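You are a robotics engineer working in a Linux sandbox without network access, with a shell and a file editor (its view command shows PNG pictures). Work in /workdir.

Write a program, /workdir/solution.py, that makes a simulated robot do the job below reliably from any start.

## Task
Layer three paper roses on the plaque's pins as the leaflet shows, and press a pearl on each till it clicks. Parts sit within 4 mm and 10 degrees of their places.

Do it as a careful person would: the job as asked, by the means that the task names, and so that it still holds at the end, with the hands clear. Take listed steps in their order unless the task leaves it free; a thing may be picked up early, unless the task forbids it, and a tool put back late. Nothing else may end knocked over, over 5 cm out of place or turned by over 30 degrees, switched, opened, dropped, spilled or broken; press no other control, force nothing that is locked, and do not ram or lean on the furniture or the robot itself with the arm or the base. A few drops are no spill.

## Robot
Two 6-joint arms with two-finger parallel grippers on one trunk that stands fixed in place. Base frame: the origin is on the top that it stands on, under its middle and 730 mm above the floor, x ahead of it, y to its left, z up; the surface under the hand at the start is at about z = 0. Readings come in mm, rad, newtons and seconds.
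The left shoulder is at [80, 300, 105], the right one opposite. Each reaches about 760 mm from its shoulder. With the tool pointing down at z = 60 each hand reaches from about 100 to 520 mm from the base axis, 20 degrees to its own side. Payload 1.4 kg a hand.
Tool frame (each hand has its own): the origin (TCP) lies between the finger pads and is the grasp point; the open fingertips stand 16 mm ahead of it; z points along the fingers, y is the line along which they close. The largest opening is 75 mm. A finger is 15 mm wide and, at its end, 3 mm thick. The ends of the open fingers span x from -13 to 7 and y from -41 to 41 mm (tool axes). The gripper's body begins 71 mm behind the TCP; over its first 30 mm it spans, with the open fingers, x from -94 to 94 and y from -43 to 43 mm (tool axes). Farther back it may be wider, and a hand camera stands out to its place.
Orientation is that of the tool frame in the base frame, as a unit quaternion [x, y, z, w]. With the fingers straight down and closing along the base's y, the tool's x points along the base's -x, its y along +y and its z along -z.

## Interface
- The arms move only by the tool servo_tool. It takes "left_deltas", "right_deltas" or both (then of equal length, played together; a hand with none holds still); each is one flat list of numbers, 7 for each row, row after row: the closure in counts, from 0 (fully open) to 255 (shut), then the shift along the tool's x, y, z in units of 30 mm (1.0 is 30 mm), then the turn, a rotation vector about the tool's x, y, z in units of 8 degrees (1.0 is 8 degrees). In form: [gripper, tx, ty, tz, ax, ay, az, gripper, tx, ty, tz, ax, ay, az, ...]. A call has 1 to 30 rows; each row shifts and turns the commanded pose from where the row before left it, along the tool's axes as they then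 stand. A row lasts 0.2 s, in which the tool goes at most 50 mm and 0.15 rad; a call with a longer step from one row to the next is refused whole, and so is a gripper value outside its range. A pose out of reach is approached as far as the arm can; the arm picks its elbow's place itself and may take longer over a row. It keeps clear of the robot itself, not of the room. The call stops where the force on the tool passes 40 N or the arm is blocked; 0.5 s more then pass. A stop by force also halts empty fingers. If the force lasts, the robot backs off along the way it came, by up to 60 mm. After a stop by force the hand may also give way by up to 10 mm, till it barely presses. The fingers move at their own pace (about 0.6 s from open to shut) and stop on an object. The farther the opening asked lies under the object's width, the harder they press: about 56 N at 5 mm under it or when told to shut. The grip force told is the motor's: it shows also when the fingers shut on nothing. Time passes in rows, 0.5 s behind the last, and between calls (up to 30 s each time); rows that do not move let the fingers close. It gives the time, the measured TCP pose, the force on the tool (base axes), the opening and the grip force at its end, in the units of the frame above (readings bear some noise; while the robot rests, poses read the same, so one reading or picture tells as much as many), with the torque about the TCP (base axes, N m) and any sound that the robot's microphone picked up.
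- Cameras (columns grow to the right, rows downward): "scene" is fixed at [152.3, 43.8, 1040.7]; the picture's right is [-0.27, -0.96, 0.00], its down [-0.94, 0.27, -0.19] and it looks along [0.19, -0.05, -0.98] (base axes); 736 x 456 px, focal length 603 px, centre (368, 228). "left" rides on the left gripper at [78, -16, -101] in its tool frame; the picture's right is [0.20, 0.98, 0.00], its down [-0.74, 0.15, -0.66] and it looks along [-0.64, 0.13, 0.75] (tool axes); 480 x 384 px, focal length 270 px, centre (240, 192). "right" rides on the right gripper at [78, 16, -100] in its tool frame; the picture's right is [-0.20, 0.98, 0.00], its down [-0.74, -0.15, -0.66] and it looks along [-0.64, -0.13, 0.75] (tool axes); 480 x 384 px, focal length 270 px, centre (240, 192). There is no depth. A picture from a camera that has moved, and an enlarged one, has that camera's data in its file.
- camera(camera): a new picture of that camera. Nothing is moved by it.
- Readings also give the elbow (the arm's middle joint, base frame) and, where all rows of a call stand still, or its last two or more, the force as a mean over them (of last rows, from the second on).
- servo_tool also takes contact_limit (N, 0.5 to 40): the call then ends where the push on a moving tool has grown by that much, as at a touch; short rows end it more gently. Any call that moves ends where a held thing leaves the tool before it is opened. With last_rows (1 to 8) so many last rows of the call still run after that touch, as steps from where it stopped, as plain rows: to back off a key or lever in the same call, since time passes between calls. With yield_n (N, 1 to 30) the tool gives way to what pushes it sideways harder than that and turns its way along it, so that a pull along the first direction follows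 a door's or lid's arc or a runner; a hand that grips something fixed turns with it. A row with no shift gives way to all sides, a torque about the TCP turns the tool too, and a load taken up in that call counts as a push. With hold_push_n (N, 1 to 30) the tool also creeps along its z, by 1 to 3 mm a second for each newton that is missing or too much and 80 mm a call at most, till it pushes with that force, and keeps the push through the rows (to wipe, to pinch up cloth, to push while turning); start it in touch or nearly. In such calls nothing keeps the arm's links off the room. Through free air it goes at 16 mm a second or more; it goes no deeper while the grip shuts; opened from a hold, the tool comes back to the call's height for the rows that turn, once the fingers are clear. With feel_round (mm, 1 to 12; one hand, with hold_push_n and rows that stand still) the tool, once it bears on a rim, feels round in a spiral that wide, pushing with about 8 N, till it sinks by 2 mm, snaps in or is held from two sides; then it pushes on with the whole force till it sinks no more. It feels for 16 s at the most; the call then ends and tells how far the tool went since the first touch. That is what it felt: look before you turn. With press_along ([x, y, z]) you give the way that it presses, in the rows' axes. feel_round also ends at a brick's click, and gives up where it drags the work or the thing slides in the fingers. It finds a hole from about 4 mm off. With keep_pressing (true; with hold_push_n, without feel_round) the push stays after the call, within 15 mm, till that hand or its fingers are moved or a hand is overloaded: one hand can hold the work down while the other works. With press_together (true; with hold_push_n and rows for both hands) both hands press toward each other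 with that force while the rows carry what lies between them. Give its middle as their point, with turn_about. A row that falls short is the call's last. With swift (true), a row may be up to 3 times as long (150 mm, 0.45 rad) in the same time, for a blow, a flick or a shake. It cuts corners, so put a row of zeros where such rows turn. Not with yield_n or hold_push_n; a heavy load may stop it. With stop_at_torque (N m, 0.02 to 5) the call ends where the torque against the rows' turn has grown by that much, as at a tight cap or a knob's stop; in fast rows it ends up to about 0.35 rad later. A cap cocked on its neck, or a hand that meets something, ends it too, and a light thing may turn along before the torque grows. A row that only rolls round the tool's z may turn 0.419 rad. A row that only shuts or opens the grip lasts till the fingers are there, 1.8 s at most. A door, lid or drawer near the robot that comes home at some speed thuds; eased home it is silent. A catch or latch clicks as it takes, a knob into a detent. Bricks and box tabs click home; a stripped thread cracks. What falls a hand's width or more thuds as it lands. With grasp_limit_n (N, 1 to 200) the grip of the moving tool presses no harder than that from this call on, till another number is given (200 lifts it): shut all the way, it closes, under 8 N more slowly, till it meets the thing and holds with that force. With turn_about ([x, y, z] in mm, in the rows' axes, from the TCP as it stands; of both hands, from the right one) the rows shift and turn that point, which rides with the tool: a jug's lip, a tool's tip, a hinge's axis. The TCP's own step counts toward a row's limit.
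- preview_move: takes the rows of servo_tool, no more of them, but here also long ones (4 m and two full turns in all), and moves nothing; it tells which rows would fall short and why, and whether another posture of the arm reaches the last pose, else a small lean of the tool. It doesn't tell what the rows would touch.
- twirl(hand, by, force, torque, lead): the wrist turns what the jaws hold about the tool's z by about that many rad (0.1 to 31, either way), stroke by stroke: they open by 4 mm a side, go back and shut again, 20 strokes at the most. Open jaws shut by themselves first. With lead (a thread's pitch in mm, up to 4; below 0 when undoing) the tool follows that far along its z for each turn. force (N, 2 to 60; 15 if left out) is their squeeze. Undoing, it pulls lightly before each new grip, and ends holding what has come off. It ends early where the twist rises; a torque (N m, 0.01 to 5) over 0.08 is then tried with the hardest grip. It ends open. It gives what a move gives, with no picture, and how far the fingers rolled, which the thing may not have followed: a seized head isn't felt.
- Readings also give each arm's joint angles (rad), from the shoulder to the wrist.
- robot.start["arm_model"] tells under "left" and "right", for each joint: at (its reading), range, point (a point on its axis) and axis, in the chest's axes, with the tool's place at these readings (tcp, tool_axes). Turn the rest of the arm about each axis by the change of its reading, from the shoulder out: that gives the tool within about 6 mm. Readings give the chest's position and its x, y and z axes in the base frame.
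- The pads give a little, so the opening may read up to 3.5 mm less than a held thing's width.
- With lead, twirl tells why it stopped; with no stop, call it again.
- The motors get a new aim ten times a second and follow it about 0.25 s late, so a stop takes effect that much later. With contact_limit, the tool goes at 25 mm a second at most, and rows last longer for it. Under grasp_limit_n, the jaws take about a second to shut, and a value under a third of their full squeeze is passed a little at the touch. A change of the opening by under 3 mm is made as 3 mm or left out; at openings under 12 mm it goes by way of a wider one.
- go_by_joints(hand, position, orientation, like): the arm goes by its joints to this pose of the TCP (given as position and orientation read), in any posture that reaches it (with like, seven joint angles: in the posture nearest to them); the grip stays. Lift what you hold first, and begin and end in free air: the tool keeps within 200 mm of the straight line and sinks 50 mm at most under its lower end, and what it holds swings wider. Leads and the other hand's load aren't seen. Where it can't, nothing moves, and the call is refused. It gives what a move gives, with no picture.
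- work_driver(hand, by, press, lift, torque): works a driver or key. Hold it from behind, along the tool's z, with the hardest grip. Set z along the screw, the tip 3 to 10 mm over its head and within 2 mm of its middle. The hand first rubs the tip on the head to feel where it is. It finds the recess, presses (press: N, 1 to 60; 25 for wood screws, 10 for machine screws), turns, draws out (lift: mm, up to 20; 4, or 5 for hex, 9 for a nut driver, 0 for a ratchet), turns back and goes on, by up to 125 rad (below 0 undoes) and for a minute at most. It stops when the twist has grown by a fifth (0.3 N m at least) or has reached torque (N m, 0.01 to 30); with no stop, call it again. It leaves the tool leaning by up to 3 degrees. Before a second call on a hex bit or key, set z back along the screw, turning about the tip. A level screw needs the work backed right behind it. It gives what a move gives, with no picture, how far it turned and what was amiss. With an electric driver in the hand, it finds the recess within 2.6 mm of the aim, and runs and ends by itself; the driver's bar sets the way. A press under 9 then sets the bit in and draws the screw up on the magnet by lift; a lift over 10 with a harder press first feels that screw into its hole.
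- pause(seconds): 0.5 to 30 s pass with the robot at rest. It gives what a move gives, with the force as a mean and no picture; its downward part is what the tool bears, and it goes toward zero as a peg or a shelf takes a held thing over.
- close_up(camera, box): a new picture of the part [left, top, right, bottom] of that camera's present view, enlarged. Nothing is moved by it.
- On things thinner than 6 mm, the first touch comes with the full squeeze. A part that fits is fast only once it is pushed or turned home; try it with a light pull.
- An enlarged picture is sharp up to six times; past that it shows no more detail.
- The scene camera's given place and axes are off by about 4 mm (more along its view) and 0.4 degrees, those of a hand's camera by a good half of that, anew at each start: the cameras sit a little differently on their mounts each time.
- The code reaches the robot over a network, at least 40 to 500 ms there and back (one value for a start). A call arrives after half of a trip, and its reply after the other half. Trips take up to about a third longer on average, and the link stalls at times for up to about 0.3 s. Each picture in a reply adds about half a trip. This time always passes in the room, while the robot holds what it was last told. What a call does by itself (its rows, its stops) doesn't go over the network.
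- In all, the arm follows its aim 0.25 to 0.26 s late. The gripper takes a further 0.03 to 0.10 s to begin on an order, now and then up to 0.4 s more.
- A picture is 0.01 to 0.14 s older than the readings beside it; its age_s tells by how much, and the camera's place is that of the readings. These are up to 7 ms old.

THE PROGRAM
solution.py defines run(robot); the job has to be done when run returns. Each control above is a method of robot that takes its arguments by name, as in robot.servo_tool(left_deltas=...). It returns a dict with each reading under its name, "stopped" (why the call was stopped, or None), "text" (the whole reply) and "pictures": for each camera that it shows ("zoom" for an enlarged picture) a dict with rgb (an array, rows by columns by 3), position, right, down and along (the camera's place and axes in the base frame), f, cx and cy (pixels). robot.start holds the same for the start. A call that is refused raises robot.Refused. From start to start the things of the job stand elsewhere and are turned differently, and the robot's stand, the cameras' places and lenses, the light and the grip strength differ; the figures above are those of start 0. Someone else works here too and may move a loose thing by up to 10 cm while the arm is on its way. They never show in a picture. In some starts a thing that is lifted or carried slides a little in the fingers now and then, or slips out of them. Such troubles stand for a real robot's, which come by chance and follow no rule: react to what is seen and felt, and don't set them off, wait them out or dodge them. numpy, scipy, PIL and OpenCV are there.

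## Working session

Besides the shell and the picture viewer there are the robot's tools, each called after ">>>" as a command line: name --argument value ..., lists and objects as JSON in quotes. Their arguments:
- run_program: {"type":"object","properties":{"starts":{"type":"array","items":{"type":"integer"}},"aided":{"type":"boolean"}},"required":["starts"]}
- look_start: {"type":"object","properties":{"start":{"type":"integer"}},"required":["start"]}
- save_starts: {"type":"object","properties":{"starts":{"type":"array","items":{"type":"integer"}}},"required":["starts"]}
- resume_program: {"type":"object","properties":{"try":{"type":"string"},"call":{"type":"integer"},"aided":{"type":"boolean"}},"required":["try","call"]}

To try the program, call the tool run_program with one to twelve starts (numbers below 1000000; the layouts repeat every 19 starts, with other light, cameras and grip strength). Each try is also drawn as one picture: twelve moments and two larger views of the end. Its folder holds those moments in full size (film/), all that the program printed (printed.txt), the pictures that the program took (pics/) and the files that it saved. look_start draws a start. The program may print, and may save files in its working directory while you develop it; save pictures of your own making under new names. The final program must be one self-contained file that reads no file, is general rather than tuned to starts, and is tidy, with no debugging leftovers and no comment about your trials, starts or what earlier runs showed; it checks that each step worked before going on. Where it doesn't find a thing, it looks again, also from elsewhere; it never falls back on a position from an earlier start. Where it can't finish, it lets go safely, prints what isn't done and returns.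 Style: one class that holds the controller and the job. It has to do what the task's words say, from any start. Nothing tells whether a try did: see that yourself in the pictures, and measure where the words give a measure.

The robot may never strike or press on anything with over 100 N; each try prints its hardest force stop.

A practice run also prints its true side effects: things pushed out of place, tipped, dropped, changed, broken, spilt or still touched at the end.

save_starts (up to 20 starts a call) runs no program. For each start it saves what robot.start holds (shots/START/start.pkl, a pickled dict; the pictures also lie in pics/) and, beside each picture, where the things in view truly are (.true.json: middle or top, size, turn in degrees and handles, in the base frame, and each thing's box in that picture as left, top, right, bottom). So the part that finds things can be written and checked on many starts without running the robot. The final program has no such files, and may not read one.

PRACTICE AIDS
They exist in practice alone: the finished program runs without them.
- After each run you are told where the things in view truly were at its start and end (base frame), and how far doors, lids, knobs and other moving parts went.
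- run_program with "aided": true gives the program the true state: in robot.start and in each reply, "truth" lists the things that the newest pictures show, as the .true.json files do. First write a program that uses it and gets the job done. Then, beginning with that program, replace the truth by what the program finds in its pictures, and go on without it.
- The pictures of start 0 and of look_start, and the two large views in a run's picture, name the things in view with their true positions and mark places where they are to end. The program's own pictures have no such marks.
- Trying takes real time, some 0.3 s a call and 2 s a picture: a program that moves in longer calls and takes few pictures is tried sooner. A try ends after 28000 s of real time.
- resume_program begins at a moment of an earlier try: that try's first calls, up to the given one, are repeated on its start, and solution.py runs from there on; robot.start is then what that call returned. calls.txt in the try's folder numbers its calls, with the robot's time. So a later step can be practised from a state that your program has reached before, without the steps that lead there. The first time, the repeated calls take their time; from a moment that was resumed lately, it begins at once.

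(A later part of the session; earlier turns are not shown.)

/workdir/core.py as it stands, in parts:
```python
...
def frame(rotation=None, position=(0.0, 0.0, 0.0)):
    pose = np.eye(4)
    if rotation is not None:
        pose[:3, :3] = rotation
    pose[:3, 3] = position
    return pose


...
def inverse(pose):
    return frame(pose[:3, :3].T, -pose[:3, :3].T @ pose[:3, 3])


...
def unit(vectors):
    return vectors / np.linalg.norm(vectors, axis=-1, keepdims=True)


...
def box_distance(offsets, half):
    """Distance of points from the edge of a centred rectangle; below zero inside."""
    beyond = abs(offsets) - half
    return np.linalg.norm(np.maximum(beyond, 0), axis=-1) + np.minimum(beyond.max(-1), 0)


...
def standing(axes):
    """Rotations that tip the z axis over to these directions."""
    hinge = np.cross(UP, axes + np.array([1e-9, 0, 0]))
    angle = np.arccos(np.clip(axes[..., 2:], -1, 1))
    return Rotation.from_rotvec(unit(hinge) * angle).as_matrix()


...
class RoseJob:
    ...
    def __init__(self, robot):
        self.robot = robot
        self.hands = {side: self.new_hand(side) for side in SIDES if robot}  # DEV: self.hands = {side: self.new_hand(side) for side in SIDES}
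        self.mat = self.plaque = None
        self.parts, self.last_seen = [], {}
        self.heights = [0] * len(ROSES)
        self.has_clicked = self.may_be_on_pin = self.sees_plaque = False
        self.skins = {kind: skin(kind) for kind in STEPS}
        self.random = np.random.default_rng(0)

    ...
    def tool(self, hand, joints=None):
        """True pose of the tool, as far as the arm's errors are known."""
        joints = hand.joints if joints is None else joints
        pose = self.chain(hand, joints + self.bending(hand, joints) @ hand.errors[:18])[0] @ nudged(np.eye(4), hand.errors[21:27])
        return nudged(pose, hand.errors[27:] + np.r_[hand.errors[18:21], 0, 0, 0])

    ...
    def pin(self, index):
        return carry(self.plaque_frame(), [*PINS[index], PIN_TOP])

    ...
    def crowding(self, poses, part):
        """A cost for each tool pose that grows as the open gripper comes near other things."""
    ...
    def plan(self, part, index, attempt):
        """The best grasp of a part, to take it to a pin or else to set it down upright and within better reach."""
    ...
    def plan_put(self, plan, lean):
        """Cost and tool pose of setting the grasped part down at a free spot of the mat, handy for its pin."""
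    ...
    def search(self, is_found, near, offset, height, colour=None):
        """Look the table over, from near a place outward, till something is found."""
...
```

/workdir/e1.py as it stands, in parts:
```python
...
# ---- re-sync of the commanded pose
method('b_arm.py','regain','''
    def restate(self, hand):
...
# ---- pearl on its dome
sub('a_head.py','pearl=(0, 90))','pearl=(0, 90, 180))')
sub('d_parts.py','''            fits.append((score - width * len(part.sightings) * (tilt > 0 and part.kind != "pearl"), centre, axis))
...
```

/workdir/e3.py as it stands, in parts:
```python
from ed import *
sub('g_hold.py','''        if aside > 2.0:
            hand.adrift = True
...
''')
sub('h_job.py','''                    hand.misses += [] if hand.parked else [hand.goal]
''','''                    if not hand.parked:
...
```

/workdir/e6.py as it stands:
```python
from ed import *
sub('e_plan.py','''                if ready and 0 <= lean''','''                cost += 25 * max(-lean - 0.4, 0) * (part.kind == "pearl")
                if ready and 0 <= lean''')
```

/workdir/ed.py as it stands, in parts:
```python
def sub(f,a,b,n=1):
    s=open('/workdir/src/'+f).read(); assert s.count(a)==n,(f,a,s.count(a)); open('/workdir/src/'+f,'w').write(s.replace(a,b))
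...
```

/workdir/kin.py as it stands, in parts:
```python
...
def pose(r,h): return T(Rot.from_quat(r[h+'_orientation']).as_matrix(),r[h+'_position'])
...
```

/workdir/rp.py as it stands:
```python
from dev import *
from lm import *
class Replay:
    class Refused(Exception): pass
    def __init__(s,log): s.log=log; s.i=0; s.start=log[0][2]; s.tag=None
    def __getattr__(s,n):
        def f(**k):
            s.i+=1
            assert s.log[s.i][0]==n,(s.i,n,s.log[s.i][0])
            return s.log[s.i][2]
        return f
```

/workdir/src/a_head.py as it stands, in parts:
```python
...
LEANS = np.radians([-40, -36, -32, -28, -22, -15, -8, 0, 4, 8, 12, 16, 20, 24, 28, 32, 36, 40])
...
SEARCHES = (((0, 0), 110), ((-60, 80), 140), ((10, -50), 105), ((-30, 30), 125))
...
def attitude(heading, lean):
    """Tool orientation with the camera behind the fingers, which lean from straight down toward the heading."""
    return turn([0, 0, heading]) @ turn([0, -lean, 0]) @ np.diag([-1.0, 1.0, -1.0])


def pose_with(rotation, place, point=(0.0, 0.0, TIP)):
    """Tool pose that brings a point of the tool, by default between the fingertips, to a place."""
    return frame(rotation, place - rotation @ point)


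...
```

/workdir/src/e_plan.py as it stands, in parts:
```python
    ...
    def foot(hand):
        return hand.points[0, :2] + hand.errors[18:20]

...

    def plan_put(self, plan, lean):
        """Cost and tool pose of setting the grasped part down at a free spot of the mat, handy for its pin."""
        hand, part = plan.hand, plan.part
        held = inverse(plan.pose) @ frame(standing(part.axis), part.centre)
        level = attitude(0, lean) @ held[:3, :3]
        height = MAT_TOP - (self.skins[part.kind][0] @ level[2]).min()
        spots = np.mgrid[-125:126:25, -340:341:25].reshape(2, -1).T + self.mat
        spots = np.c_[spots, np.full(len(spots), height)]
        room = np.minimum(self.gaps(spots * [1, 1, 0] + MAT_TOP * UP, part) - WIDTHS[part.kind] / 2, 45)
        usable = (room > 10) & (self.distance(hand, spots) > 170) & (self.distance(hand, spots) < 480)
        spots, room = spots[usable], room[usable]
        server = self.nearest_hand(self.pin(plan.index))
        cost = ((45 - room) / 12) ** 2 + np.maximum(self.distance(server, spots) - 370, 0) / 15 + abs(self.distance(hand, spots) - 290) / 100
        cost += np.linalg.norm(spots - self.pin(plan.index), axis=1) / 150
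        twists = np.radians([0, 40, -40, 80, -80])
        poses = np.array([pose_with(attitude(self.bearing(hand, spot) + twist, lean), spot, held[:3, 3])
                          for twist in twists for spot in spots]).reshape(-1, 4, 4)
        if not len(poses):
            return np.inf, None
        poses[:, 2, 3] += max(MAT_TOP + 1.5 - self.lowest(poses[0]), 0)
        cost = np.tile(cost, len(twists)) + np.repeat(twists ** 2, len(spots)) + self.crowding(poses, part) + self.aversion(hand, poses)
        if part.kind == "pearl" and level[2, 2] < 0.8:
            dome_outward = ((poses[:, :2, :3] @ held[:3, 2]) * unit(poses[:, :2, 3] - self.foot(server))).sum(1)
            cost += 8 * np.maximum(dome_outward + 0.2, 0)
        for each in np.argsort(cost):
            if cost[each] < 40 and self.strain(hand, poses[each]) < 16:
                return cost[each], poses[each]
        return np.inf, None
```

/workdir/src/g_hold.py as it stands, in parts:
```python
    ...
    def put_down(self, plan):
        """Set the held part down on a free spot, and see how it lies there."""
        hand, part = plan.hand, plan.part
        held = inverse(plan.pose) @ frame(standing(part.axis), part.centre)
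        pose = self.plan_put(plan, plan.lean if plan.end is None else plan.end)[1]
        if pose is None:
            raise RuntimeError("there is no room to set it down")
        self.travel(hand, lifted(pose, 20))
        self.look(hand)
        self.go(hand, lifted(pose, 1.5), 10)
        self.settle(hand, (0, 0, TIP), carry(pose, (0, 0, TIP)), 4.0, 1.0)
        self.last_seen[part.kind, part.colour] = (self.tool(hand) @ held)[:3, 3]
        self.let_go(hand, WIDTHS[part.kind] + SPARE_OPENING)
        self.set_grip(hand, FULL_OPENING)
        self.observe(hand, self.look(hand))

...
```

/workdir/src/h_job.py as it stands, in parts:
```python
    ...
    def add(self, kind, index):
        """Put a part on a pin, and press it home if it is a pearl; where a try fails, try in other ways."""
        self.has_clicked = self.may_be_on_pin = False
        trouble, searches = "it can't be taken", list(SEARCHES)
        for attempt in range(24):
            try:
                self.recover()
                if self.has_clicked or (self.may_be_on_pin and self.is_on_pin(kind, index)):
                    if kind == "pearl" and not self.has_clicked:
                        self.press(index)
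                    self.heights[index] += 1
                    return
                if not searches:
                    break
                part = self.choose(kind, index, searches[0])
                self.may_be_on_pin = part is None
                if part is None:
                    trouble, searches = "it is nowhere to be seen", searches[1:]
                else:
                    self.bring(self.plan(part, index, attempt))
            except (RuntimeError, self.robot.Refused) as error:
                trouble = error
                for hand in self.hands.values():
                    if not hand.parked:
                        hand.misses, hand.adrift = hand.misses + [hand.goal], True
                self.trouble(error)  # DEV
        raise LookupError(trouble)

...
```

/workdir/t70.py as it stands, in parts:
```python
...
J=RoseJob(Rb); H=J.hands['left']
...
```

```bash
cd /workdir; cat > t98.py <<'E'
from t70 import *
import multiprocessing as mp
def chain(a):
    cv2.setNumThreads(1)
    mat,plq,kind,index,c,axis,others=a
    J.mat=np.array(mat,float); J.plaque=np.array([*plq,0.]); J.heights=[5]*index+[4]*(3-index) if kind=='pearl' else [2,2,2]; J.spots_tried=[]
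    for h in J.hands.values(): h.misses=[]; h.errors[18:20]=(-10,10)
    p=Record(kind=kind,colour='pink',centre=np.array(c,float),axis=np.array(axis,float),sightings=[]); J.parts=[p]+others; out=[]; t=time.time()
    for att in range(8):
        try: pl=J.plan(p,index,att)
        except RuntimeError as e: out.append(str(e)); break
        out.append(f'{pl.hand.side[0]}{np.degrees(pl.lean):.0f}>{"pin" if pl.end is None else round(np.degrees(pl.end))} c{J.crowding(pl.pose[None],p)[0]:.0f}')
        if pl.end is None: break
        held=inverse(pl.pose)@frame(standing(p.axis),p.centre); cs,po=J.plan_put(pl,pl.end); new=po@held; ax=new[:3,2]; J.spots_tried.append(new[:3,3])
        p.axis=UP if ax[2]>0.8 else unit(ax*[1,1,0]); p.centre=np.r_[new[:2,3],16]
        out[-1]+=f' ({p.centre[0]:.0f},{p.centre[1]:.0f})'
    return len(out),mat,index,np.round(c[:2]),round(np.degrees(np.arctan2(axis[1],axis[0]))),' | '.join(out),f'{time.time()-t:.0f}s'
rg=np.random.default_rng(2); A=[((270,110),(220,110),'pearl',2,(402.3,6.4,15.8),(.755,-.656,0),[]),((270,110),(220,110),'pearl',2,(145,-55,16),(.39,.92,0),[])]
for k in range(int(sys.argv[1])):
    mat=(270,110) if k%3==0 else (390,rg.choice([-110,-50,10,50,110])); plq=(mat[0]-50,mat[1]); an=rg.uniform(0,6.28)
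    def rnd():
        while 1:
            c=np.array(mat)+(rg.uniform(-150,150),rg.uniform(-330,330))
            if box_distance(c-plq,PLAQUE_HALF)>18: return np.r_[c,16]
    idx=int(rg.integers(3)); oth=[Record(kind='pearl',colour='white',centre=rnd(),axis=UP) for _ in range(2-idx)]
    A.append((mat,plq,'pearl',idx,rnd(),(np.cos(an),np.sin(an),0),oth))
if __name__=='__main__':
    with mp.Pool(2) as P: R=P.map(chain,A,2)
    print(np.bincount([r[0] for r in R]))
    for k,r in enumerate(R):
        if r[0]>3 or k<2 or re.search(r'c([5-9]|\d\d)',r[5]) or 'no hand' in r[5]: print(*r)
E
sed -i '1a import re' t98.py; export OMP_NUM_THREADS=1 OPENBLAS_NUM_THREADS=1; time python t98.py 90
```

```text
[ 0  0 51 30  5  1  3  0  2]
6 (270, 110) 2 [402.   6.] -41 r16>16 c0 (145,-55) | r0>0 c0 (145,-55) | r0>0 c0 (145,-55) | r0>0 c0 (145,-55) | l36>-40 c0 (220,295) | l4>pin c0 7s
5 (270, 110) 2 [145 -55] 67 r0>0 c0 (145,-55) | r0>0 c0 (145,-55) | r0>0 c0 (145,-55) | l36>-40 c0 (220,295) | l4>pin c0 5s
8 (270, 110) 1 [151. -87.] 169 r0>0 c0 (145,-55) | r0>0 c0 (145,-55) | r0>0 c0 (145,-55) | r0>0 c0 (145,-55) | l8>8 c0 (345,195) | l-8>-8 c0 (345,195) | l40>-40 c0 (270,295) | l0>pin c0 11s
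6 (270, 110) 2 [415.  74.] 40 r24>24 c0 (145,-55) | r0>0 c0 (145,-55) | r0>0 c0 (145,-55) | r0>0 c0 (145,-55) | l36>-40 c0 (220,295) | l0>pin c0 7s
4 (390, np.int64(-110)) 1 [409.  69.] -33 l4>4 c0 (265,50) | r0>0 c0 (340,-275) | r40>-40 c0 (340,-275) | r0>pin c0 7s
8 (270, 110) 1 [364. 386.] -17 l-22>-22 c0 (345,195) | l0>0 c0 (345,195) | l0>0 c0 (345,195) | l0>0 c0 (345,195) | l8>8 c0 (345,195) | l12>12 c0 (345,195) | l40>-40 c0 (270,295) | l0>pin c0 6s
6 (270, 110) 1 [165. 390.] -43 l-22>-22 c0 (345,195) | l0>0 c0 (345,195) | l0>0 c0 (345,195) | l0>0 c0 (345,195) | l40>-40 c0 (270,295) | l4>pin c0 4s
4 (390, np.int64(-110)) 2 [411. 115.] 8 l0>0 c0 (265,50) | r0>0 c0 (340,-275) | r40>-40 c0 (265,-275) | r0>pin c0 3s
4 (390, np.int64(110)) 0 [ 509. -103.] 16 r20>20 c0 (265,-55) | l0>0 c0 (340,295) | l32>-40 c0 (265,295) | l0>pin c0 4s
4 (390, np.int64(-110)) 0 [ 468. -254.] 40 r-15>-15 c0 (365,-275) | r0>0 c0 (365,-275) | r36>-40 c0 (265,-350) | r0>pin c0 3s
4 (390, np.int64(-110)) 0 [388.  79.] 16 l0>0 c0 (265,50) | r0>0 c0 (340,-275) | r40>-40 c0 (265,-275) | r0>pin c0 4s/workdir/core.py:1155: RuntimeWarning: invalid value encountered in arcsin
  skew = np.arcsin(abs(pose[:3, 1] @ part.axis))

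real	1m44.604s
user	3m13.593s
sys	0m6.163s
```

```bash
cd /workdir; python - <<'E'
from ed import *
sub('e_plan.py','skew = np.arcsin(abs(pose[:3, 1] @ part.axis))','skew = np.arcsin(min(abs(pose[:3, 1] @ part.axis), 1))')
sub('e_plan.py','''            dome_outward = ((poses[:, :2, :3] @ held[:3, 2]) * unit(poses[:, :2, 3] - self.foot(server))).sum(1)
            cost += 8 * np.maximum(dome_outward + 0.2, 0)
''','''            cost += self.righting_cost(server, part, poses @ held)
''')
sub('e_plan.py','''        cost += np.linalg.norm(spots - self.pin(plan.index), axis=1) / 150
''','''        cost += np.linalg.norm(spots - self.pin(plan.index), axis=1) / 150
        cost += 4 * sum(np.linalg.norm(spots - tried, axis=1) < 55 for tried in self.spots_tried)
''')
sub('e_plan.py','''    def plan_put(self, plan, lean):''','''    def righting_cost(self, hand, pearl, poses):
        """A cost for each pose of a lying pearl: to be stood up it is taken from its dome's end, with the tool leaning outward."""
        places, sleeves = poses[:, :3, 3], -poses[:, :2, 2]
        grasps = np.array([pose_with(attitude(np.arctan2(y, x), LEANS[-1]), place) for (x, y), place in zip(sleeves, places)])
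        inward = (sleeves * unit(self.foot(hand) - places[:, :2])).sum(1)
        return 8 * np.maximum(inward + 0.2, 0) + np.minimum(self.crowding(grasps, pearl), 12)

    def plan_put(self, plan, lean):''')
sub('g_hold.py','''        self.last_seen[part.kind, part.colour] = (self.tool(hand) @ held)[:3, 3]
''','''        self.spots_tried.append((self.tool(hand) @ held)[:3, 3])
        self.last_seen[part.kind, part.colour] = self.spots_tried[-1]
''')
sub('a_head.py','self.parts, self.last_seen = [], {}','self.parts, self.last_seen, self.spots_tried = [], {}, []')
sub('h_job.py','''        trouble, searches = "it can't be taken", list(SEARCHES)
''','''        trouble, searches, self.spots_tried = "it can't be taken", list(SEARCHES), []
''')
E
sh build.sh; export OMP_NUM_THREADS=1 OPENBLAS_NUM_THREADS=1; time python t98.py 150
```

```text
[ 0  0 88 63  1]
3 (270, 110) 2 [402.   6.] -41 l-15>-15 c0 (345,145) | l40>-40 c0 (220,295) | l0>pin c0 3s
3 (270, 110) 2 [145 -55] 67 l0>0 c0 (345,245) | l40>-40 c0 (220,295) | l0>pin c0 3s
4 (270, 110) 1 [151. -87.] 169 r0>0 c0 (145,-55) | l0>0 c0 (345,345) | l40>-40 c0 (270,295) | l0>pin c0 5s
2 (390, np.int64(-110)) 0 [ 424. -252.] 115 r24>-40 c6 (340,-275) | r0>pin c0 2sTraceback (most recent call last):
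  File "<stdin>", line 23, in <module>
  File "/workdir/ed.py", line 2, in sub
    s=open('/workdir/src/'+f).read(); assert s.count(a)==n,(f,a,s.count(a)); open('/workdir/src/'+f,'w').write(s.replace(a,b))
                                             ^^^^^^^^^^^^^
AssertionError: ('a_head.py', 'self.parts, self.last_seen = [], {}', 0)

real	2m10.768s
user	4m11.884s
sys	0m7.211s
```

```bash
cd /workdir; python - <<'E'
from ed import *
sub('b_arm.py','self.parts, self.last_seen = [], {}','self.parts, self.last_seen, self.spots_tried = [], {}, []')
sub('h_job.py','''        trouble, searches = "it can't be taken", list(SEARCHES)
''','''        trouble, searches, self.spots_tried = "it can't be taken", list(SEARCHES), []
''')
E
sh build.sh
# how many plans did each part need in all dev runs so far?
python - <<'E'
import glob,re,collections
H=collections.Counter(); 
for d in sorted(glob.glob('/workdir/runs/02[79]_start*')):
    cur=None;n=0
    for l in list(open(d+'/out.txt'))+['===== end']:
        if '=====' in l:
            if cur: H[cur.split()[0],n]+=1
            if n>4: print(d[-12:],cur,n)
            cur=l.split('===== ')[1].strip(); n=0
        elif '] plan ' in l: n+=1
for k in('leaf','large','medium','small','pearl'): print(k,[(n,c) for (kk,n),c in sorted(H.items()) if kk==k])
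E
```

```text
027_start104 pearl 0 5
027_start109 large 1 8
029_start120 pearl 2 17
leaf [(1, 61), (2, 10), (3, 1)]
large [(1, 57), (2, 12), (3, 2), (8, 1)]
medium [(1, 45), (2, 25), (3, 1)]
small [(1, 45), (2, 22), (3, 3), (4, 1)]
pearl [(2, 38), (3, 29), (4, 2), (5, 1), (17, 1)]
```

```bash
cd /workdir; cat build.sh; sh build.sh; wc -l final.py src/*; grep -n "DEV" final.py | head; ls
```

```text
cd /workdir; cat src/[a-y]_*.py > core.py
cat src/[a-z]_*.py | python -c "
import sys,re
out=[]
for l in sys.stdin.read().split('\n'):
    m=re.match(r'( *).*# DEV: (.*)',l)
    if m: out.append(m.group(1)+m.group(2))
    elif not l.endswith('# DEV'): out.append(l)
open('final.py','w').write('\n'.join(out))"
  1660 final.py
   225 src/a_head.py
   273 src/b_arm.py
   286 src/c_see.py
    21 src/d_hole.py
   250 src/d_parts.py
   193 src/e_plan.py
    72 src/f_round.py
   222 src/g_hold.py
   124 src/h_job.py
     4 src/z_tail.py
  3330 total
__pycache__
build.sh
core.py
dev.py
devsol.py
e1.py
e2.py
e3.py
e4.py
e5.py
e6.py
ed.py
exp1.py
final.py
grid.py
kin.py
ld.py
lib.py
lm.py
mont.py
pics
probe.py
rep.sh
rp.py
runs
s012.py
s014.py
s016.py
shots
solution.py
src
start0
t1.py
t10.py
t11.py
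t12.py
t13.py
t14.py
t15.py
t16.py
t17.py
t18.py
t19.py
t2.py
t20.py
t21.py
t22.py
t23.py
t24.py
t25.py
t26.py
t27.py
t28.py
t29.py
t3.py
t30.py
t31.py
t32.py
t33.py
t34.py
t35.py
t36.py
t4.py
t40.py
t41.py
t5.py
t50.py
t51.py
t52.py
t53.py
t54.py
t55.py
t56.py
t57.py
t58.py
t59.py
t6.py
t60.py
t61.py
t62.py
t63.py
t64.py
t65.py
t7.py
t70.py
t71.py
t72.py
t73.py
t74.py
t75.py
t76.py
t77.py
t78.py
t79.py
t8.py
t80.py
t81.py
t82.py
t83.py
t84.py
t85.py
t86.py
t87.py
t88.py
t89.py
t9.py
t90.py
t91.py
t92.py
t93.py
t94.py
t95.py
t96.py
t97.py
t98.py
tmp
```

```bash
cd /workdir; sed -n 1,500p final.py
```

```text
"""Layer three paper roses on the plaque's pins and press a pearl on each.

The hand cameras find their true place from the grid of the mat, which corrects the soft arms.
Lengths are in mm and angles in rad, in a frame that is tied to the mat's grid.
"""
from contextlib import suppress
from types import SimpleNamespace as Record

import cv2
import numpy as np
from scipy import ndimage
from scipy.spatial.transform import Rotation

SIDES = ("left", "right")
UP = np.array([0.0, 0.0, 1.0])

# The mat, the plaque and its pins (in the plaque's frame, from left to right).
MAT_TOP, GRID = 9.0, 20.0
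MAT_HALF = np.array([160.0, 380.0])
PLAQUE_EDGE, PLAQUE_TOP, PIN_TOP = 22.15, 23.0, 53.0
PLAQUE_HALF = np.array([62.0, 114.85])
PINS = np.array([[12.0, 72.0], [24.0, 0.0], [12.0, -72.0]])
# The leaflet stands behind the mat and leans back: its foot from the mat's middle, half its width, its slope.
LEAFLET_FOOT, LEAFLET_HALF, LEAFLET_SLOPE = 186.0, 215.0, 0.36
# Other things, up to this high, lie beyond the mat's right end.
CLUTTER_HEIGHT = 110.0

# The leaflet's recipe: the kinds in their order, and the roses' colours from left to right.
STEPS = ("leaf", "large", "medium", "small", "pearl")
ROSES = ("pink", "yellow", "teal")
KINDS_OF_COLOUR = dict(green=STEPS[:1], pink=STEPS[1:4], teal=STEPS[1:4], yellow=STEPS[1:], white=STEPS[4:])
# Outlines of the parts (radius, height above the base), and their widths between the pads.
PROFILES = dict(leaf=((12, 0), (12, 4.5), (23, 7.5), (27.7, 11.8)), large=((10.5, 0), (10.5, 4.5), (19, 7.2), (23.3, 12)),
                medium=((9, 0), (9, 4.5), (14.7, 7.2), (17.5, 13.2)), small=((7.5, 0), (7.5, 4.5), (10.2, 7.5), (11.8, 13.4)),
                pearl=((6.25, 0), (6.25, 7.5), (7, 13.2), (5.9, 16), (3.6, 17.5), (0.5, 18)))
WIDTHS = dict(leaf=58.0, large=47.0, medium=36.0, small=25.0, pearl=14.0)
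# The tilts, in degrees, in which a part can rest on level ground.
RESTS = dict(leaf=(0, 180), large=(0, 180), medium=(0, 180), small=(0, 61, 180), pearl=(0, 90, 180))
SQUEEZE = dict(leaf=4, large=4, medium=4, small=4, pearl=20)
# Up to this lean of the tool, in degrees, its camera still sees the hole of a held part.
HOLE_IN_VIEW = dict(leaf=24, large=20, medium=12, small=4, pearl=12)
NAMES = dict(leaf="leaf layer", large="large petal layer", medium="medium petal layer", small="small petal layer", pearl="pearl")
# Heights above a part's base: its middle, a layer's hub, the next layer's base, a pearl's sleeve and its top.
MIDDLE, HUB, PITCH, SLEEVE, PEARL = 7.0, 4.5, 5.5, 7.5, 18.0
# The radius of a layer's hole, and how far it rises for each rad that the layer tips.
HOLE, TIPPING_LEVER = 2.55, 14.0

# The gripper, in its tool frame: straight pieces of one finger's outline, with sample counts.
TIP = 16.0
FINGER_OUTLINE = (((-7.0, -0.1, 14.3), (-46.7, 2.1, -29.8), 14), ((5.7, 2.5, 16.4), (6.0, 7.0, -8.1), 10),
                  ((6.2, 8.8, -15.2), (6.3, 19.8, -41.6), 12), ((6.7, 2.1, 13.9), (4.1, 2.6, 17.8), 4),
                  ((4.8, 0.3, 16.0), (-2.4, 0.2, 15.8), 5))
# Cuts through a finger: how far ahead, its rear edge, its thickness.
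FINGER_SECTIONS = ((16, -8, 3), (4, -17, 5), (-8, -27, 7), (-19, -37, 11), (-30, -47, 15), (-46, -61, 20), (-62, -75, 25))
FULL_OPENING, SPARE_OPENING = 75.0, 14.0
CAMERA, WRIST = (78.0, 0.0, -101.0), (0.0, 0.0, -200.0)
# How much farther the forearm's end reaches ahead of its joint than to the sides.
FOREARM_END = 35.0
# Leans of the tool from straight down: to take and set down parts, and to turn over one that lies on its face.
LEANS = np.radians([-40, -36, -32, -28, -22, -15, -8, 0, 4, 8, 12, 16, 20, 24, 28, 32, 36, 40])
FLIP_LEANS = np.radians([-60, 60])
CLEAR_HEIGHT, SHOULDER_HEIGHT = 80.0, 105.0
# Where each hand looks first: distance from its arm's foot, degrees to its own side, height, lean.
FIRST_LOOKS = ((360, -20, 115, 0), (370, -45, 115, 0), (210, -65, 115, -8), (140, -35, 110, -10), (140, 25, 125, -5), (250, 15, 135, 0))
PARKING = (170, 50, 170, 15)
# Ways to look the table over: the shift of the grid of looks, and their height.
SEARCHES = (((0, 0), 110), ((-60, 80), 140), ((10, -50), 105), ((-30, 30), 125))

# How far a joint trails its aim through friction, before anything is learnt.
FRICTION = np.array([0.006, 0.023, 0.019, 0.015, 0.012, 0.015])
FRICTION_BIAS = np.array([0.0, -0.005, 0.002, -0.001, 0.0, 0.0])
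# The most that a part is pushed onto its pin with (N), and the shoulder's stiffness (N mm per rad).
GENTLE_PUSH, SHOULDER_STIFFNESS = 4.5, 80000.0
# Spread of the arm's errors: joint zeros, sag, play, base place, tool mount, local remainder.
ERROR_SPREAD = np.r_[[0.012, 0.015, 0.025, 0.04, 0.03, 0.05], [1e-6, 0.006, 0.015, 0.02, 0.008, 1e-6], [0.0008] * 6,
                     [40.0, 40.0, 2.5], [0.7] * 3, [0.003] * 3, [0.7] * 3, [0.003] * 3]
ERROR_MEAN = np.r_[[0, -0.01, 0, 0, 0, 0], [0, 0.012, 0, 0.05, 0.005, 0],
                   [-0.003, -0.0015, -0.0005, -0.001, -0.002, -0.001], [0] * 15]


def frame(rotation=None, position=(0.0, 0.0, 0.0)):
    pose = np.eye(4)
    if rotation is not None:
        pose[:3, :3] = rotation
    pose[:3, 3] = position
    return pose


def turn(vector):
    return cv2.Rodrigues(np.asarray(vector, float))[0]


def turn_vector(rotation):
    return Rotation.from_matrix(rotation).as_rotvec()


def inverse(pose):
    return frame(pose[:3, :3].T, -pose[:3, :3].T @ pose[:3, 3])


def carry(pose, points):
    return np.asarray(points, float) @ pose[:3, :3].T + pose[:3, 3]


def difference(pose, other):
    """The shift and the turn, in outer axes, that lead from other to pose."""
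    return np.r_[pose[:3, 3] - other[:3, 3], turn_vector(pose[:3, :3] @ other[:3, :3].T)]


def nudged(pose, step):
    return frame(turn(step[3:6]) @ pose[:3, :3], pose[:3, 3] + step[:3])


def lifted(pose, rise):
    return frame(pose[:3, :3], pose[:3, 3] + rise * UP)


def unit(vectors):
    return vectors / np.linalg.norm(vectors, axis=-1, keepdims=True)


def square_up(matrix):
    left, _, right = np.linalg.svd(np.asarray(matrix, float))
    return left @ right


def attitude(heading, lean):
    """Tool orientation with the camera behind the fingers, which lean from straight down toward the heading."""
    return turn([0, 0, heading]) @ turn([0, -lean, 0]) @ np.diag([-1.0, 1.0, -1.0])


def pose_with(rotation, place, point=(0.0, 0.0, TIP)):
    """Tool pose that brings a point of the tool, by default between the fingertips, to a place."""
    return frame(rotation, place - rotation @ point)


def circle(radius, count=48):
    angle = np.arange(count) * 2 * np.pi / count
    return radius * np.c_[np.cos(angle), np.sin(angle), np.zeros(count)]


def box_distance(offsets, half):
    """Distance of points from the edge of a centred rectangle; below zero inside."""
    beyond = abs(offsets) - half
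    return np.linalg.norm(np.maximum(beyond, 0), axis=-1) + np.minimum(beyond.max(-1), 0)


def wrapped(angle):
    return (angle + np.pi) % (2 * np.pi) - np.pi


def standing(axes):
    """Rotations that tip the z axis over to these directions."""
    hinge = np.cross(UP, axes + np.array([1e-9, 0, 0]))
    angle = np.arccos(np.clip(axes[..., 2:], -1, 1))
    return Rotation.from_rotvec(unit(hinge) * angle).as_matrix()


def skin(kind):
    """Points all over a part's hull, from its middle, and their normals, as long as their share of the area."""
    corners = np.array([(0, 0), *PROFILES[kind], (0, PROFILES[kind][-1][1])], float)
    spacing, points, normals = 0.9 + WIDTHS[kind] / 25, [], []
    for first, last in zip(corners, corners[1:]):
        outward, upward = last - first
        area = np.pi * (first[0] + last[0]) * np.hypot(outward, upward)
        index = np.arange(int(area / spacing ** 2) + 1) + 0.5
        share = index / len(index)
        if outward:
            share = (np.sqrt(first[0] ** 2 + share * (last[0] ** 2 - first[0] ** 2)) - first[0]) / outward
        spokes = np.c_[np.cos(2.4 * index), np.sin(2.4 * index), 0 * index]
        points.append((first[0] + share * outward)[:, None] * spokes + np.outer(first[1] + share * upward - MIDDLE, UP))
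        normals.append(unit(upward * spokes - outward * UP) * area / len(index))
    return np.vstack(points), np.vstack(normals)


def project(view, points, pose=None):
    local = carry(inverse(view.pose if pose is None else pose), points)
    return local[..., :2] / np.maximum(local[..., 2:], 1.0) * view.focal + view.centre


def rays(view, pixels, pose=None):
    flat = (np.asarray(pixels, float) - view.centre) / view.focal
    return np.concatenate([flat, np.ones(flat.shape[:-1] + (1,))], -1) @ (view.pose if pose is None else pose)[:3, :3].T


def on_level(view, pixels, height):
    ray = rays(view, pixels)
    return view.pose[:3, 3] + ray * (height - view.pose[2, 3]) / np.minimum(ray[..., 2:], -1e-3)


def sample(image, pixels):
    """The image's values at any array of pixel places; zero outside."""
    flat = np.asarray(pixels, np.float32).reshape(-1, 2)
    padded = np.zeros(((len(flat) // 1024 + 1) * 1024, 2), np.float32)
    padded[:len(flat)] = flat
    values = cv2.remap(image, padded.reshape(-1, 1024, 2), None, cv2.INTER_LINEAR)
    return values.reshape((-1,) + image.shape[2:])[:len(flat)].reshape(np.shape(pixels)[:-1] + image.shape[2:])


def widened(mask, radius):
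    return cv2.distanceTransform((~mask).astype(np.uint8), cv2.DIST_L2, 5) <= radius


def opened(mask, radius):
    """What is left of a mask where a disc of this radius fits into it."""
    return widened(~widened(~mask, radius), radius) & mask


def slopes(view, blur):
    """Gradients of brightness and of two hues, along the columns and along the rows."""
    level = np.log(view.rgb.astype(np.float32) + 10)
    level = np.dstack([level.mean(2), level[..., 0] - level[..., 2], level[..., 0] - level[..., 1]])
    return [ndimage.gaussian_filter(level, (blur, blur, 0), order=order) for order in ((0, 1, 0), (1, 0, 0))]


def edge_strength(gradients, pixels, normals):
    across = sample(gradients[0], pixels) * normals[..., :1] + sample(gradients[1], pixels) * normals[..., 1:]
    return np.linalg.norm(across, axis=-1)


def outline(view, points, tangents, pose=None):
    """Pixels of points on a curve, and the curve's normals there."""
    pixels = project(view, points, pose)
    along = unit(project(view, points + 0.01 * unit(tangents), pose) - pixels + 1e-9)
    return pixels, along[..., ::-1] * [1, -1]


class RoseJob:
    """The controller of the two arms, and the job."""

    def __init__(self, robot):
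        self.robot = robot
        self.hands = {side: self.new_hand(side) for side in SIDES}
        self.mat = self.plaque = None
        self.parts, self.last_seen, self.spots_tried = [], {}, []
        self.heights = [0] * len(ROSES)
        self.has_clicked = self.may_be_on_pin = self.sees_plaque = False
        self.skins = {kind: skin(kind) for kind in STEPS}
        self.random = np.random.default_rng(0)

    # ---------------------------------------------------------------- the arms

    def new_hand(self, side):
        start = self.robot.start
        model, real = start["arm_model"][side], [0, 1, 3, 4, 5, 6]
        chest = np.array(start["chest position"])
        hand = Record(side=side, zero=np.array(model["at"])[real], limits=np.array(model["range"])[real],
                      points=np.array(model["point"])[real] + chest, axes=unit(np.array(model["axis"])[real]),
                      rest=frame(square_up(np.transpose(model["tool_axes"])), model["tcp"] + chest),
                      errors=ERROR_MEAN.copy(), doubt=np.diag(ERROR_SPREAD ** 2),
                      friction=np.array([-FRICTION, FRICTION]) + FRICTION_BIAS, play=np.zeros(6), stuck=np.zeros(6),
                      grip=0, load=None, goal=None, misses=[], middle=0.0, mat_colour=np.array([120.0, 100.0, 100.0]), knows_mat=False, parked=False, adrift=False)
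        hand.joints = self.joints_of(hand, start)
        hand.aim = hand.joints.copy()
        hand.opening = start[side + "_opening"]
        hand.mount = inverse(self.chain(hand, hand.joints)[0]) @ self.view_of(start["pictures"][side]).pose
        hand.told_mount = hand.mount
        return hand

    @staticmethod
    def chain(hand, joints):
        """Pose of the tool at these joint angles, and its Jacobian."""
        rotation, shift = np.eye(3), np.zeros(3)
        points, axes = np.empty((6, 3)), np.empty((6, 3))
        for index, (axis, point, angle) in enumerate(zip(hand.axes, hand.points, joints - hand.zero)):
            points[index], axes[index] = rotation @ point + shift, rotation @ axis
            rotation = rotation @ turn(axis * angle)
            shift = points[index] - rotation @ point
        pose = frame(rotation, shift) @ hand.rest
        return pose, np.vstack([np.cross(axes, pose[:3, 3] - points).T, axes.T])

    def joints_of(self, hand, reply):
        """Joint angles of a reply, sharpened by its finer reading of the tool's place."""
        joints = np.delete(reply[hand.side + "_joint angles"], 2)
        pose, jacobian = self.chain(hand, joints)
        lever = jacobian[:3]
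        miss = reply[hand.side + "_position"] - pose[:3, 3]
        return joints + lever.T @ np.linalg.solve(lever @ lever.T + 1e4 * np.eye(3), miss)

    def bending(self, hand, joints):
        """How the joint errors (zeros, sag under weight, play) add to the joint angles."""
        pose, jacobian = self.chain(hand, joints)
        weight = -(jacobian[2] + np.cross(jacobian[3:].T, pose[:3, :3] @ [-40, 0, -130])[:, 2]) / 400
        return np.hstack([np.eye(6), np.diag(weight), np.diag(hand.play)])

    def tool(self, hand, joints=None):
        """True pose of the tool, as far as the arm's errors are known."""
        joints = hand.joints if joints is None else joints
        pose = self.chain(hand, joints + self.bending(hand, joints) @ hand.errors[:18])[0] @ nudged(np.eye(4), hand.errors[21:27])
        return nudged(pose, hand.errors[27:] + np.r_[hand.errors[18:21], 0, 0, 0])

    def camera(self, hand):
        """True pose of the hand's camera, and how it depends on the arm's errors."""
        tool = self.tool(hand)
        pose = tool @ hand.mount
        swing = np.eye(6)
        swing[:3, 3:] = np.cross(pose[:3, 3] - tool[:3, 3], np.eye(3))
        joints = swing @ self.chain(hand, hand.joints)[1] @ self.bending(hand, hand.joints)
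        return pose, np.hstack([joints, np.eye(6)[:, :3], swing @ np.kron(np.eye(2), tool[:3, :3]), swing])

    def learn(self, hand, pose, certainty):
        """Kalman update of the arm's errors from a camera pose with its information matrix."""
        before, doubt = hand.errors.copy(), hand.doubt
        for _ in range(3):
            expected, effect = self.camera(hand)
            gain = doubt @ effect.T @ np.linalg.solve(certainty @ effect @ doubt @ effect.T + np.eye(6), certainty)
            hand.errors = before + gain @ (difference(pose, expected) + effect @ (hand.errors - before))
        hand.doubt = doubt - gain @ effect @ doubt

    def reach(self, hand, pose, margin=0.06):
        """Joint readings at which the tool truly has this pose; None if it is out of reach."""
        goal = nudged(pose, -hand.errors[27:] - np.r_[hand.errors[18:21], 0, 0, 0]) @ inverse(nudged(np.eye(4), hand.errors[21:27]))
        outward = goal[:2, 3] - hand.points[0, :2]
        bearing = np.arctan2(outward[1], outward[0])
        roll = wrapped(np.arctan2(-goal[0, 1], goal[1, 1]) - bearing)
        joints = np.array([bearing * hand.axes[0, 2], 0.3, 1.5, 1.0, np.pi / 2, roll * hand.axes[5, 2]])
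        for _ in range(14):
            now, jacobian = self.chain(hand, joints)
            step = np.linalg.lstsq(jacobian, difference(goal, now), rcond=None)[0]
            joints = joints + step / max(1.0, abs(step).max() / 0.5)
            if abs(step).max() < 1e-3:
                joints = joints - self.bending(hand, joints - hand.errors[:6]) @ hand.errors[:18]
                inside = (joints > hand.limits[:, 0] + margin) & (joints < hand.limits[:, 1] - margin)
                return joints if inside.all() and joints[2] > 0.35 else None
        return None

    def reach_leaning(self, hand, pose):
        """Like reach, but the tool leans outward about its fingertips as far as it must."""
        tips = carry(pose, [0, 0, TIP])
        axis = np.cross(unit(np.r_[tips[:2] - hand.points[0, :2], 0]), UP)
        for lean in np.radians([0, 1, 2, 4, 6, 9, 12, 16, 20, 25, 30, 36]):
            joints = self.reach(hand, pose_with(turn(axis * lean) @ pose[:3, :3], tips), 0.04)
            if joints is not None:
                return joints
        return None

    # ---------------------------------------------------------------- moving

    def note(self, reply):
        """Take over a reply's readings."""
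        for hand in self.hands.values():
            joints = self.joints_of(hand, reply)
            moved = np.linalg.norm(joints - hand.joints)
            if moved > 0.003:
                fade = np.r_[np.ones(27), np.full(6, np.exp(-0.05 - moved / 0.4))]
                hand.errors = hand.errors * fade
                hand.doubt = hand.doubt * np.outer(fade, fade) + np.diag(ERROR_SPREAD ** 2 * (1 - fade ** 2))
            hand.joints, hand.opening = joints, reply[hand.side + "_opening"]
        self.has_clicked |= any(sound in str(reply.get("heard")) for sound in ("snap", "click"))
        return reply

    def rows_to(self, hand, aim):
        """Rows that take the commanded pose on to a joint aim."""
        step = inverse(self.chain(hand, hand.aim)[0]) @ self.chain(hand, aim)[0]
        shift, twist = step[:3, 3], turn_vector(step[:3, :3])
        if np.linalg.norm(shift) > 48 or np.linalg.norm(twist) > 0.145:
            return self.rows_to(hand, (hand.aim + aim) / 2) + self.rows_to(hand, aim)
        hand.aim = np.array(aim)
        return [[hand.grip, *(shift / 30), *(twist / np.radians(8))]]

    def play_aims(self, hand, aims, **options):
        """Send joint aims to the arm, one row or more for each."""
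        rows = [row for aim in aims for row in self.rows_to(hand, aim)]
        was_adrift, hand.adrift = hand.adrift, True
        for first in range(0, len(rows), 30):
            deltas = np.round(rows[first:first + 30], 7).ravel().tolist()
            reply = self.note(self.robot.servo_tool(**{hand.side + "_deltas": deltas}, **options))
            if reply["stopped"] or "out of reach" in reply["text"]:
                raise RuntimeError(reply["stopped"] or "the arm can't get there")
        hand.adrift = was_adrift
        if hand.load and hand.opening < hand.load.width - 5:
            raise RuntimeError("the part has slipped out of the fingers")

    def restate(self, hand):
        """Command the tool's pose outright, since rows drift from it where the arm falls short."""
        pose = self.chain(hand, hand.aim)[0]
        self.note(self.robot.go_by_joints(hand=hand.side, position=pose[:3, 3].tolist(), like=np.insert(hand.aim, 2, 0).tolist(),
                                          orientation=Rotation.from_matrix(pose[:3, :3]).as_quat().tolist()))
        hand.adrift = False

    def regain(self, hand):
        """After a move that was cut short, lift the tool and make its commanded pose known again."""
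        for swing in (0.0, 0.15, 0.15, 0.3):
            hand.aim = hand.joints
            aside = hand.joints - np.eye(6)[0] * swing * np.sign(hand.joints[0])
            higher = self.above(hand, aside, max(CLEAR_HEIGHT + 10 - self.lowest(self.tool(hand)), 10))
            with suppress(RuntimeError):
                self.pass_through(hand, [aside, higher] if swing else [higher], 15)
                break
        self.restate(hand)

    def follow(self, hand, path):
        """Lead the joints along a path, aiming ahead of each by its friction, and leave them slack at its end."""
        start, aims = hand.joints, []
        place, sense = start.copy(), np.zeros(6)
        middle, half = hand.friction.mean(0), np.diff(hand.friction, axis=0)[0] / 2
        for joints in path:
            moving = abs(joints - place) > 0.0008
            sense = np.where(moving, np.sign(joints - place), sense)
            place = np.where(moving, joints, place)
            aims.append(place + middle + sense * half + hand.stuck * (hand.stuck * sense > 0))
        aims = np.clip(aims + aims[-1:] * 2 + [place + middle], *(hand.limits + [0.002, -0.002]).T)
        self.play_aims(hand, aims)
        if abs(hand.joints - place).max() > 0.15:
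            hand.adrift = True
            raise RuntimeError("the arm hasn't followed")
        went = hand.joints - start
        stayed = (abs(went) < 0.0012) & (abs(place - start) < 0.02)
        hand.stuck = np.where(stayed, np.clip(hand.stuck * (hand.stuck * sense >= 0) + 0.15 * sense * FRICTION,
                                              -0.6 * FRICTION, 0.6 * FRICTION), 0)
        for index in np.flatnonzero(sense * ~stayed):
            lag = np.clip(sense[index] * (aims[-2, index] - hand.joints[index]), 0.4 * FRICTION[index], 1.7 * FRICTION[index])
            side = int(sense[index] > 0)
            hand.friction[side, index] += 0.25 * (sense[index] * lag - hand.friction[side, index])
        hand.play = np.where(sense * ~stayed != 0, sense, hand.play)

    def leg(self, hand, start, end, step=30.0):
        """Joint path that takes the tool straight from start to end, easing in and out."""
        first, last = self.chain(hand, start)[0], self.chain(hand, end)[0]
        length = max(np.linalg.norm(last[:3, 3] - first[:3, 3]) / step, abs(end - start).max() / 0.12)
        share = np.linspace(0, 1, int(1.3 * length) + 3)[1:]
        base = hand.points[0, :2]
        nearest = min(np.linalg.norm(first[:2, 3] - base), np.linalg.norm(last[:2, 3] - base), 280)
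        path = []
        for part in share - 0.6 * np.sin(2 * np.pi * share) / (2 * np.pi):
            joints = start + part * (end - start)
            goal = first[:3, 3] + part * (last[:3, 3] - first[:3, 3])
            goal[:2] = base + (goal[:2] - base) * max(1.0, nearest / np.linalg.norm(goal[:2] - base))
            for _ in range(3):
                pose, jacobian = self.chain(hand, joints)
                spread = np.array([[1, 0, 0, 0, 0, 0], [0, 1, 0, -1, 0, 0], [0, 0, 1, -1, 0, 0]], float).T
                if joints[3] > hand.limits[3, 1] - 0.06:
                    spread[3] = 0
                joints = joints + spread @ np.linalg.solve(jacobian[:3] @ spread, goal - pose[:3, 3])
                joints = np.clip(joints, hand.limits[:, 0] + 0.05, hand.limits[:, 1] - 0.05)
            path.append(joints)
        return path[:-1] + [end]

    def pass_through(self, hand, stops, step):
        path = [hand.joints]
        for joints in stops:
            path += self.leg(hand, path[-1], joints, step)
        self.follow(hand, path[1:])

    def above(self, hand, joints, rise):
        """Joint angles with the tool higher than at these: straight up, or else by the shoulder alone."""
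        higher = self.reach_leaning(hand, lifted(self.tool(hand, joints), rise))
        return joints + np.eye(6)[1] * rise / self.chain(hand, joints)[1][2, 1] if higher is None else higher

    def go(self, hand, pose, step=30.0, rise=0.0, fall=0.0):
        """Take the tool straight to a true pose, but for a rise at the start and a fall at the end."""
        end = self.reach_leaning(hand, pose)
        if end is None:
            raise RuntimeError("a pose is out of reach")
        stops = [self.above(hand, joints, height) for joints, height in ((hand.joints, rise), (end, fall)) if height > 5]
        self.pass_through(hand, stops + [end], step)

    def levers(self, hand, place):
        """How each joint moves a place that rides with the tool."""
        jacobian = self.chain(hand, hand.joints)[1]
        return jacobian[:3] + np.cross(jacobian[3:].T, place - self.tool(hand)[:3, 3]).T

    def sink(self, hand, point, height):
        """Lower a point of the tool to a height by the shoulder alone; where it touches, push with a few newtons at most."""
        lever = -self.levers(hand, carry(self.tool(hand), point))[2, 1]
        aim, friction, hand.play[1] = hand.aim.copy(), hand.friction[1, 1], 1
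        aim[1] = hand.joints[1] + friction
        for _ in range(14):
            now, lag = carry(self.tool(hand), point)[2], aim[1] - hand.joints[1]
            if now > PIN_TOP + 1:
                friction = min(lag, 2 * FRICTION[1])
            step = min(now - height + 0.5, 3.0, (friction + GENTLE_PUSH * lever / SHOULDER_STIFFNESS - lag) * lever)
            if step < 0.5:
                break
            aim[1] += step / lever
            self.play_aims(hand, [aim] * 2)
        aim[1] = hand.joints[1] + hand.friction[:, 1].mean()
        self.play_aims(hand, [aim] * 2)

    def shift(self, hand, place, by, leeway=0.7):
        """Shift a place that rides with the tool a little, by two wrist joints and, beyond its leeway, the shoulder."""
        lever, change = self.levers(hand, place), np.zeros(6)
        change[[1, 3, 4]] = np.linalg.solve(lever[:, [1, 3, 4]], by)
        change[abs(change) * np.linalg.norm(lever, axis=0) < [1, leeway, 1, 0.25, 0.25, 1]] = 0
        self.follow(hand, [hand.joints + change])

    def bear_down(self, hand, most, is_through):
        """Press straight down, harder and harder, by aiming up to so many mm too deep; then ease off."""
        slack, lever = hand.aim, self.chain(hand, hand.joints)[1][2]
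        for excess in np.arange(10.0, most + 1, 4.0):
            self.play_aims(hand, [slack - excess * lever / (lever @ lever)] * 3)
            if is_through():
                break
        self.play_aims(hand, [slack] * 2)

    def set_grip(self, hand, opening, rows=1, **options):
        hand.grip = int(round(np.clip(255 * (1 - opening / FULL_OPENING), 0, 255)))
        self.play_aims(hand, [hand.aim] * rows, **options)

    # ---------------------------------------------------------------- the cameras' true places
```

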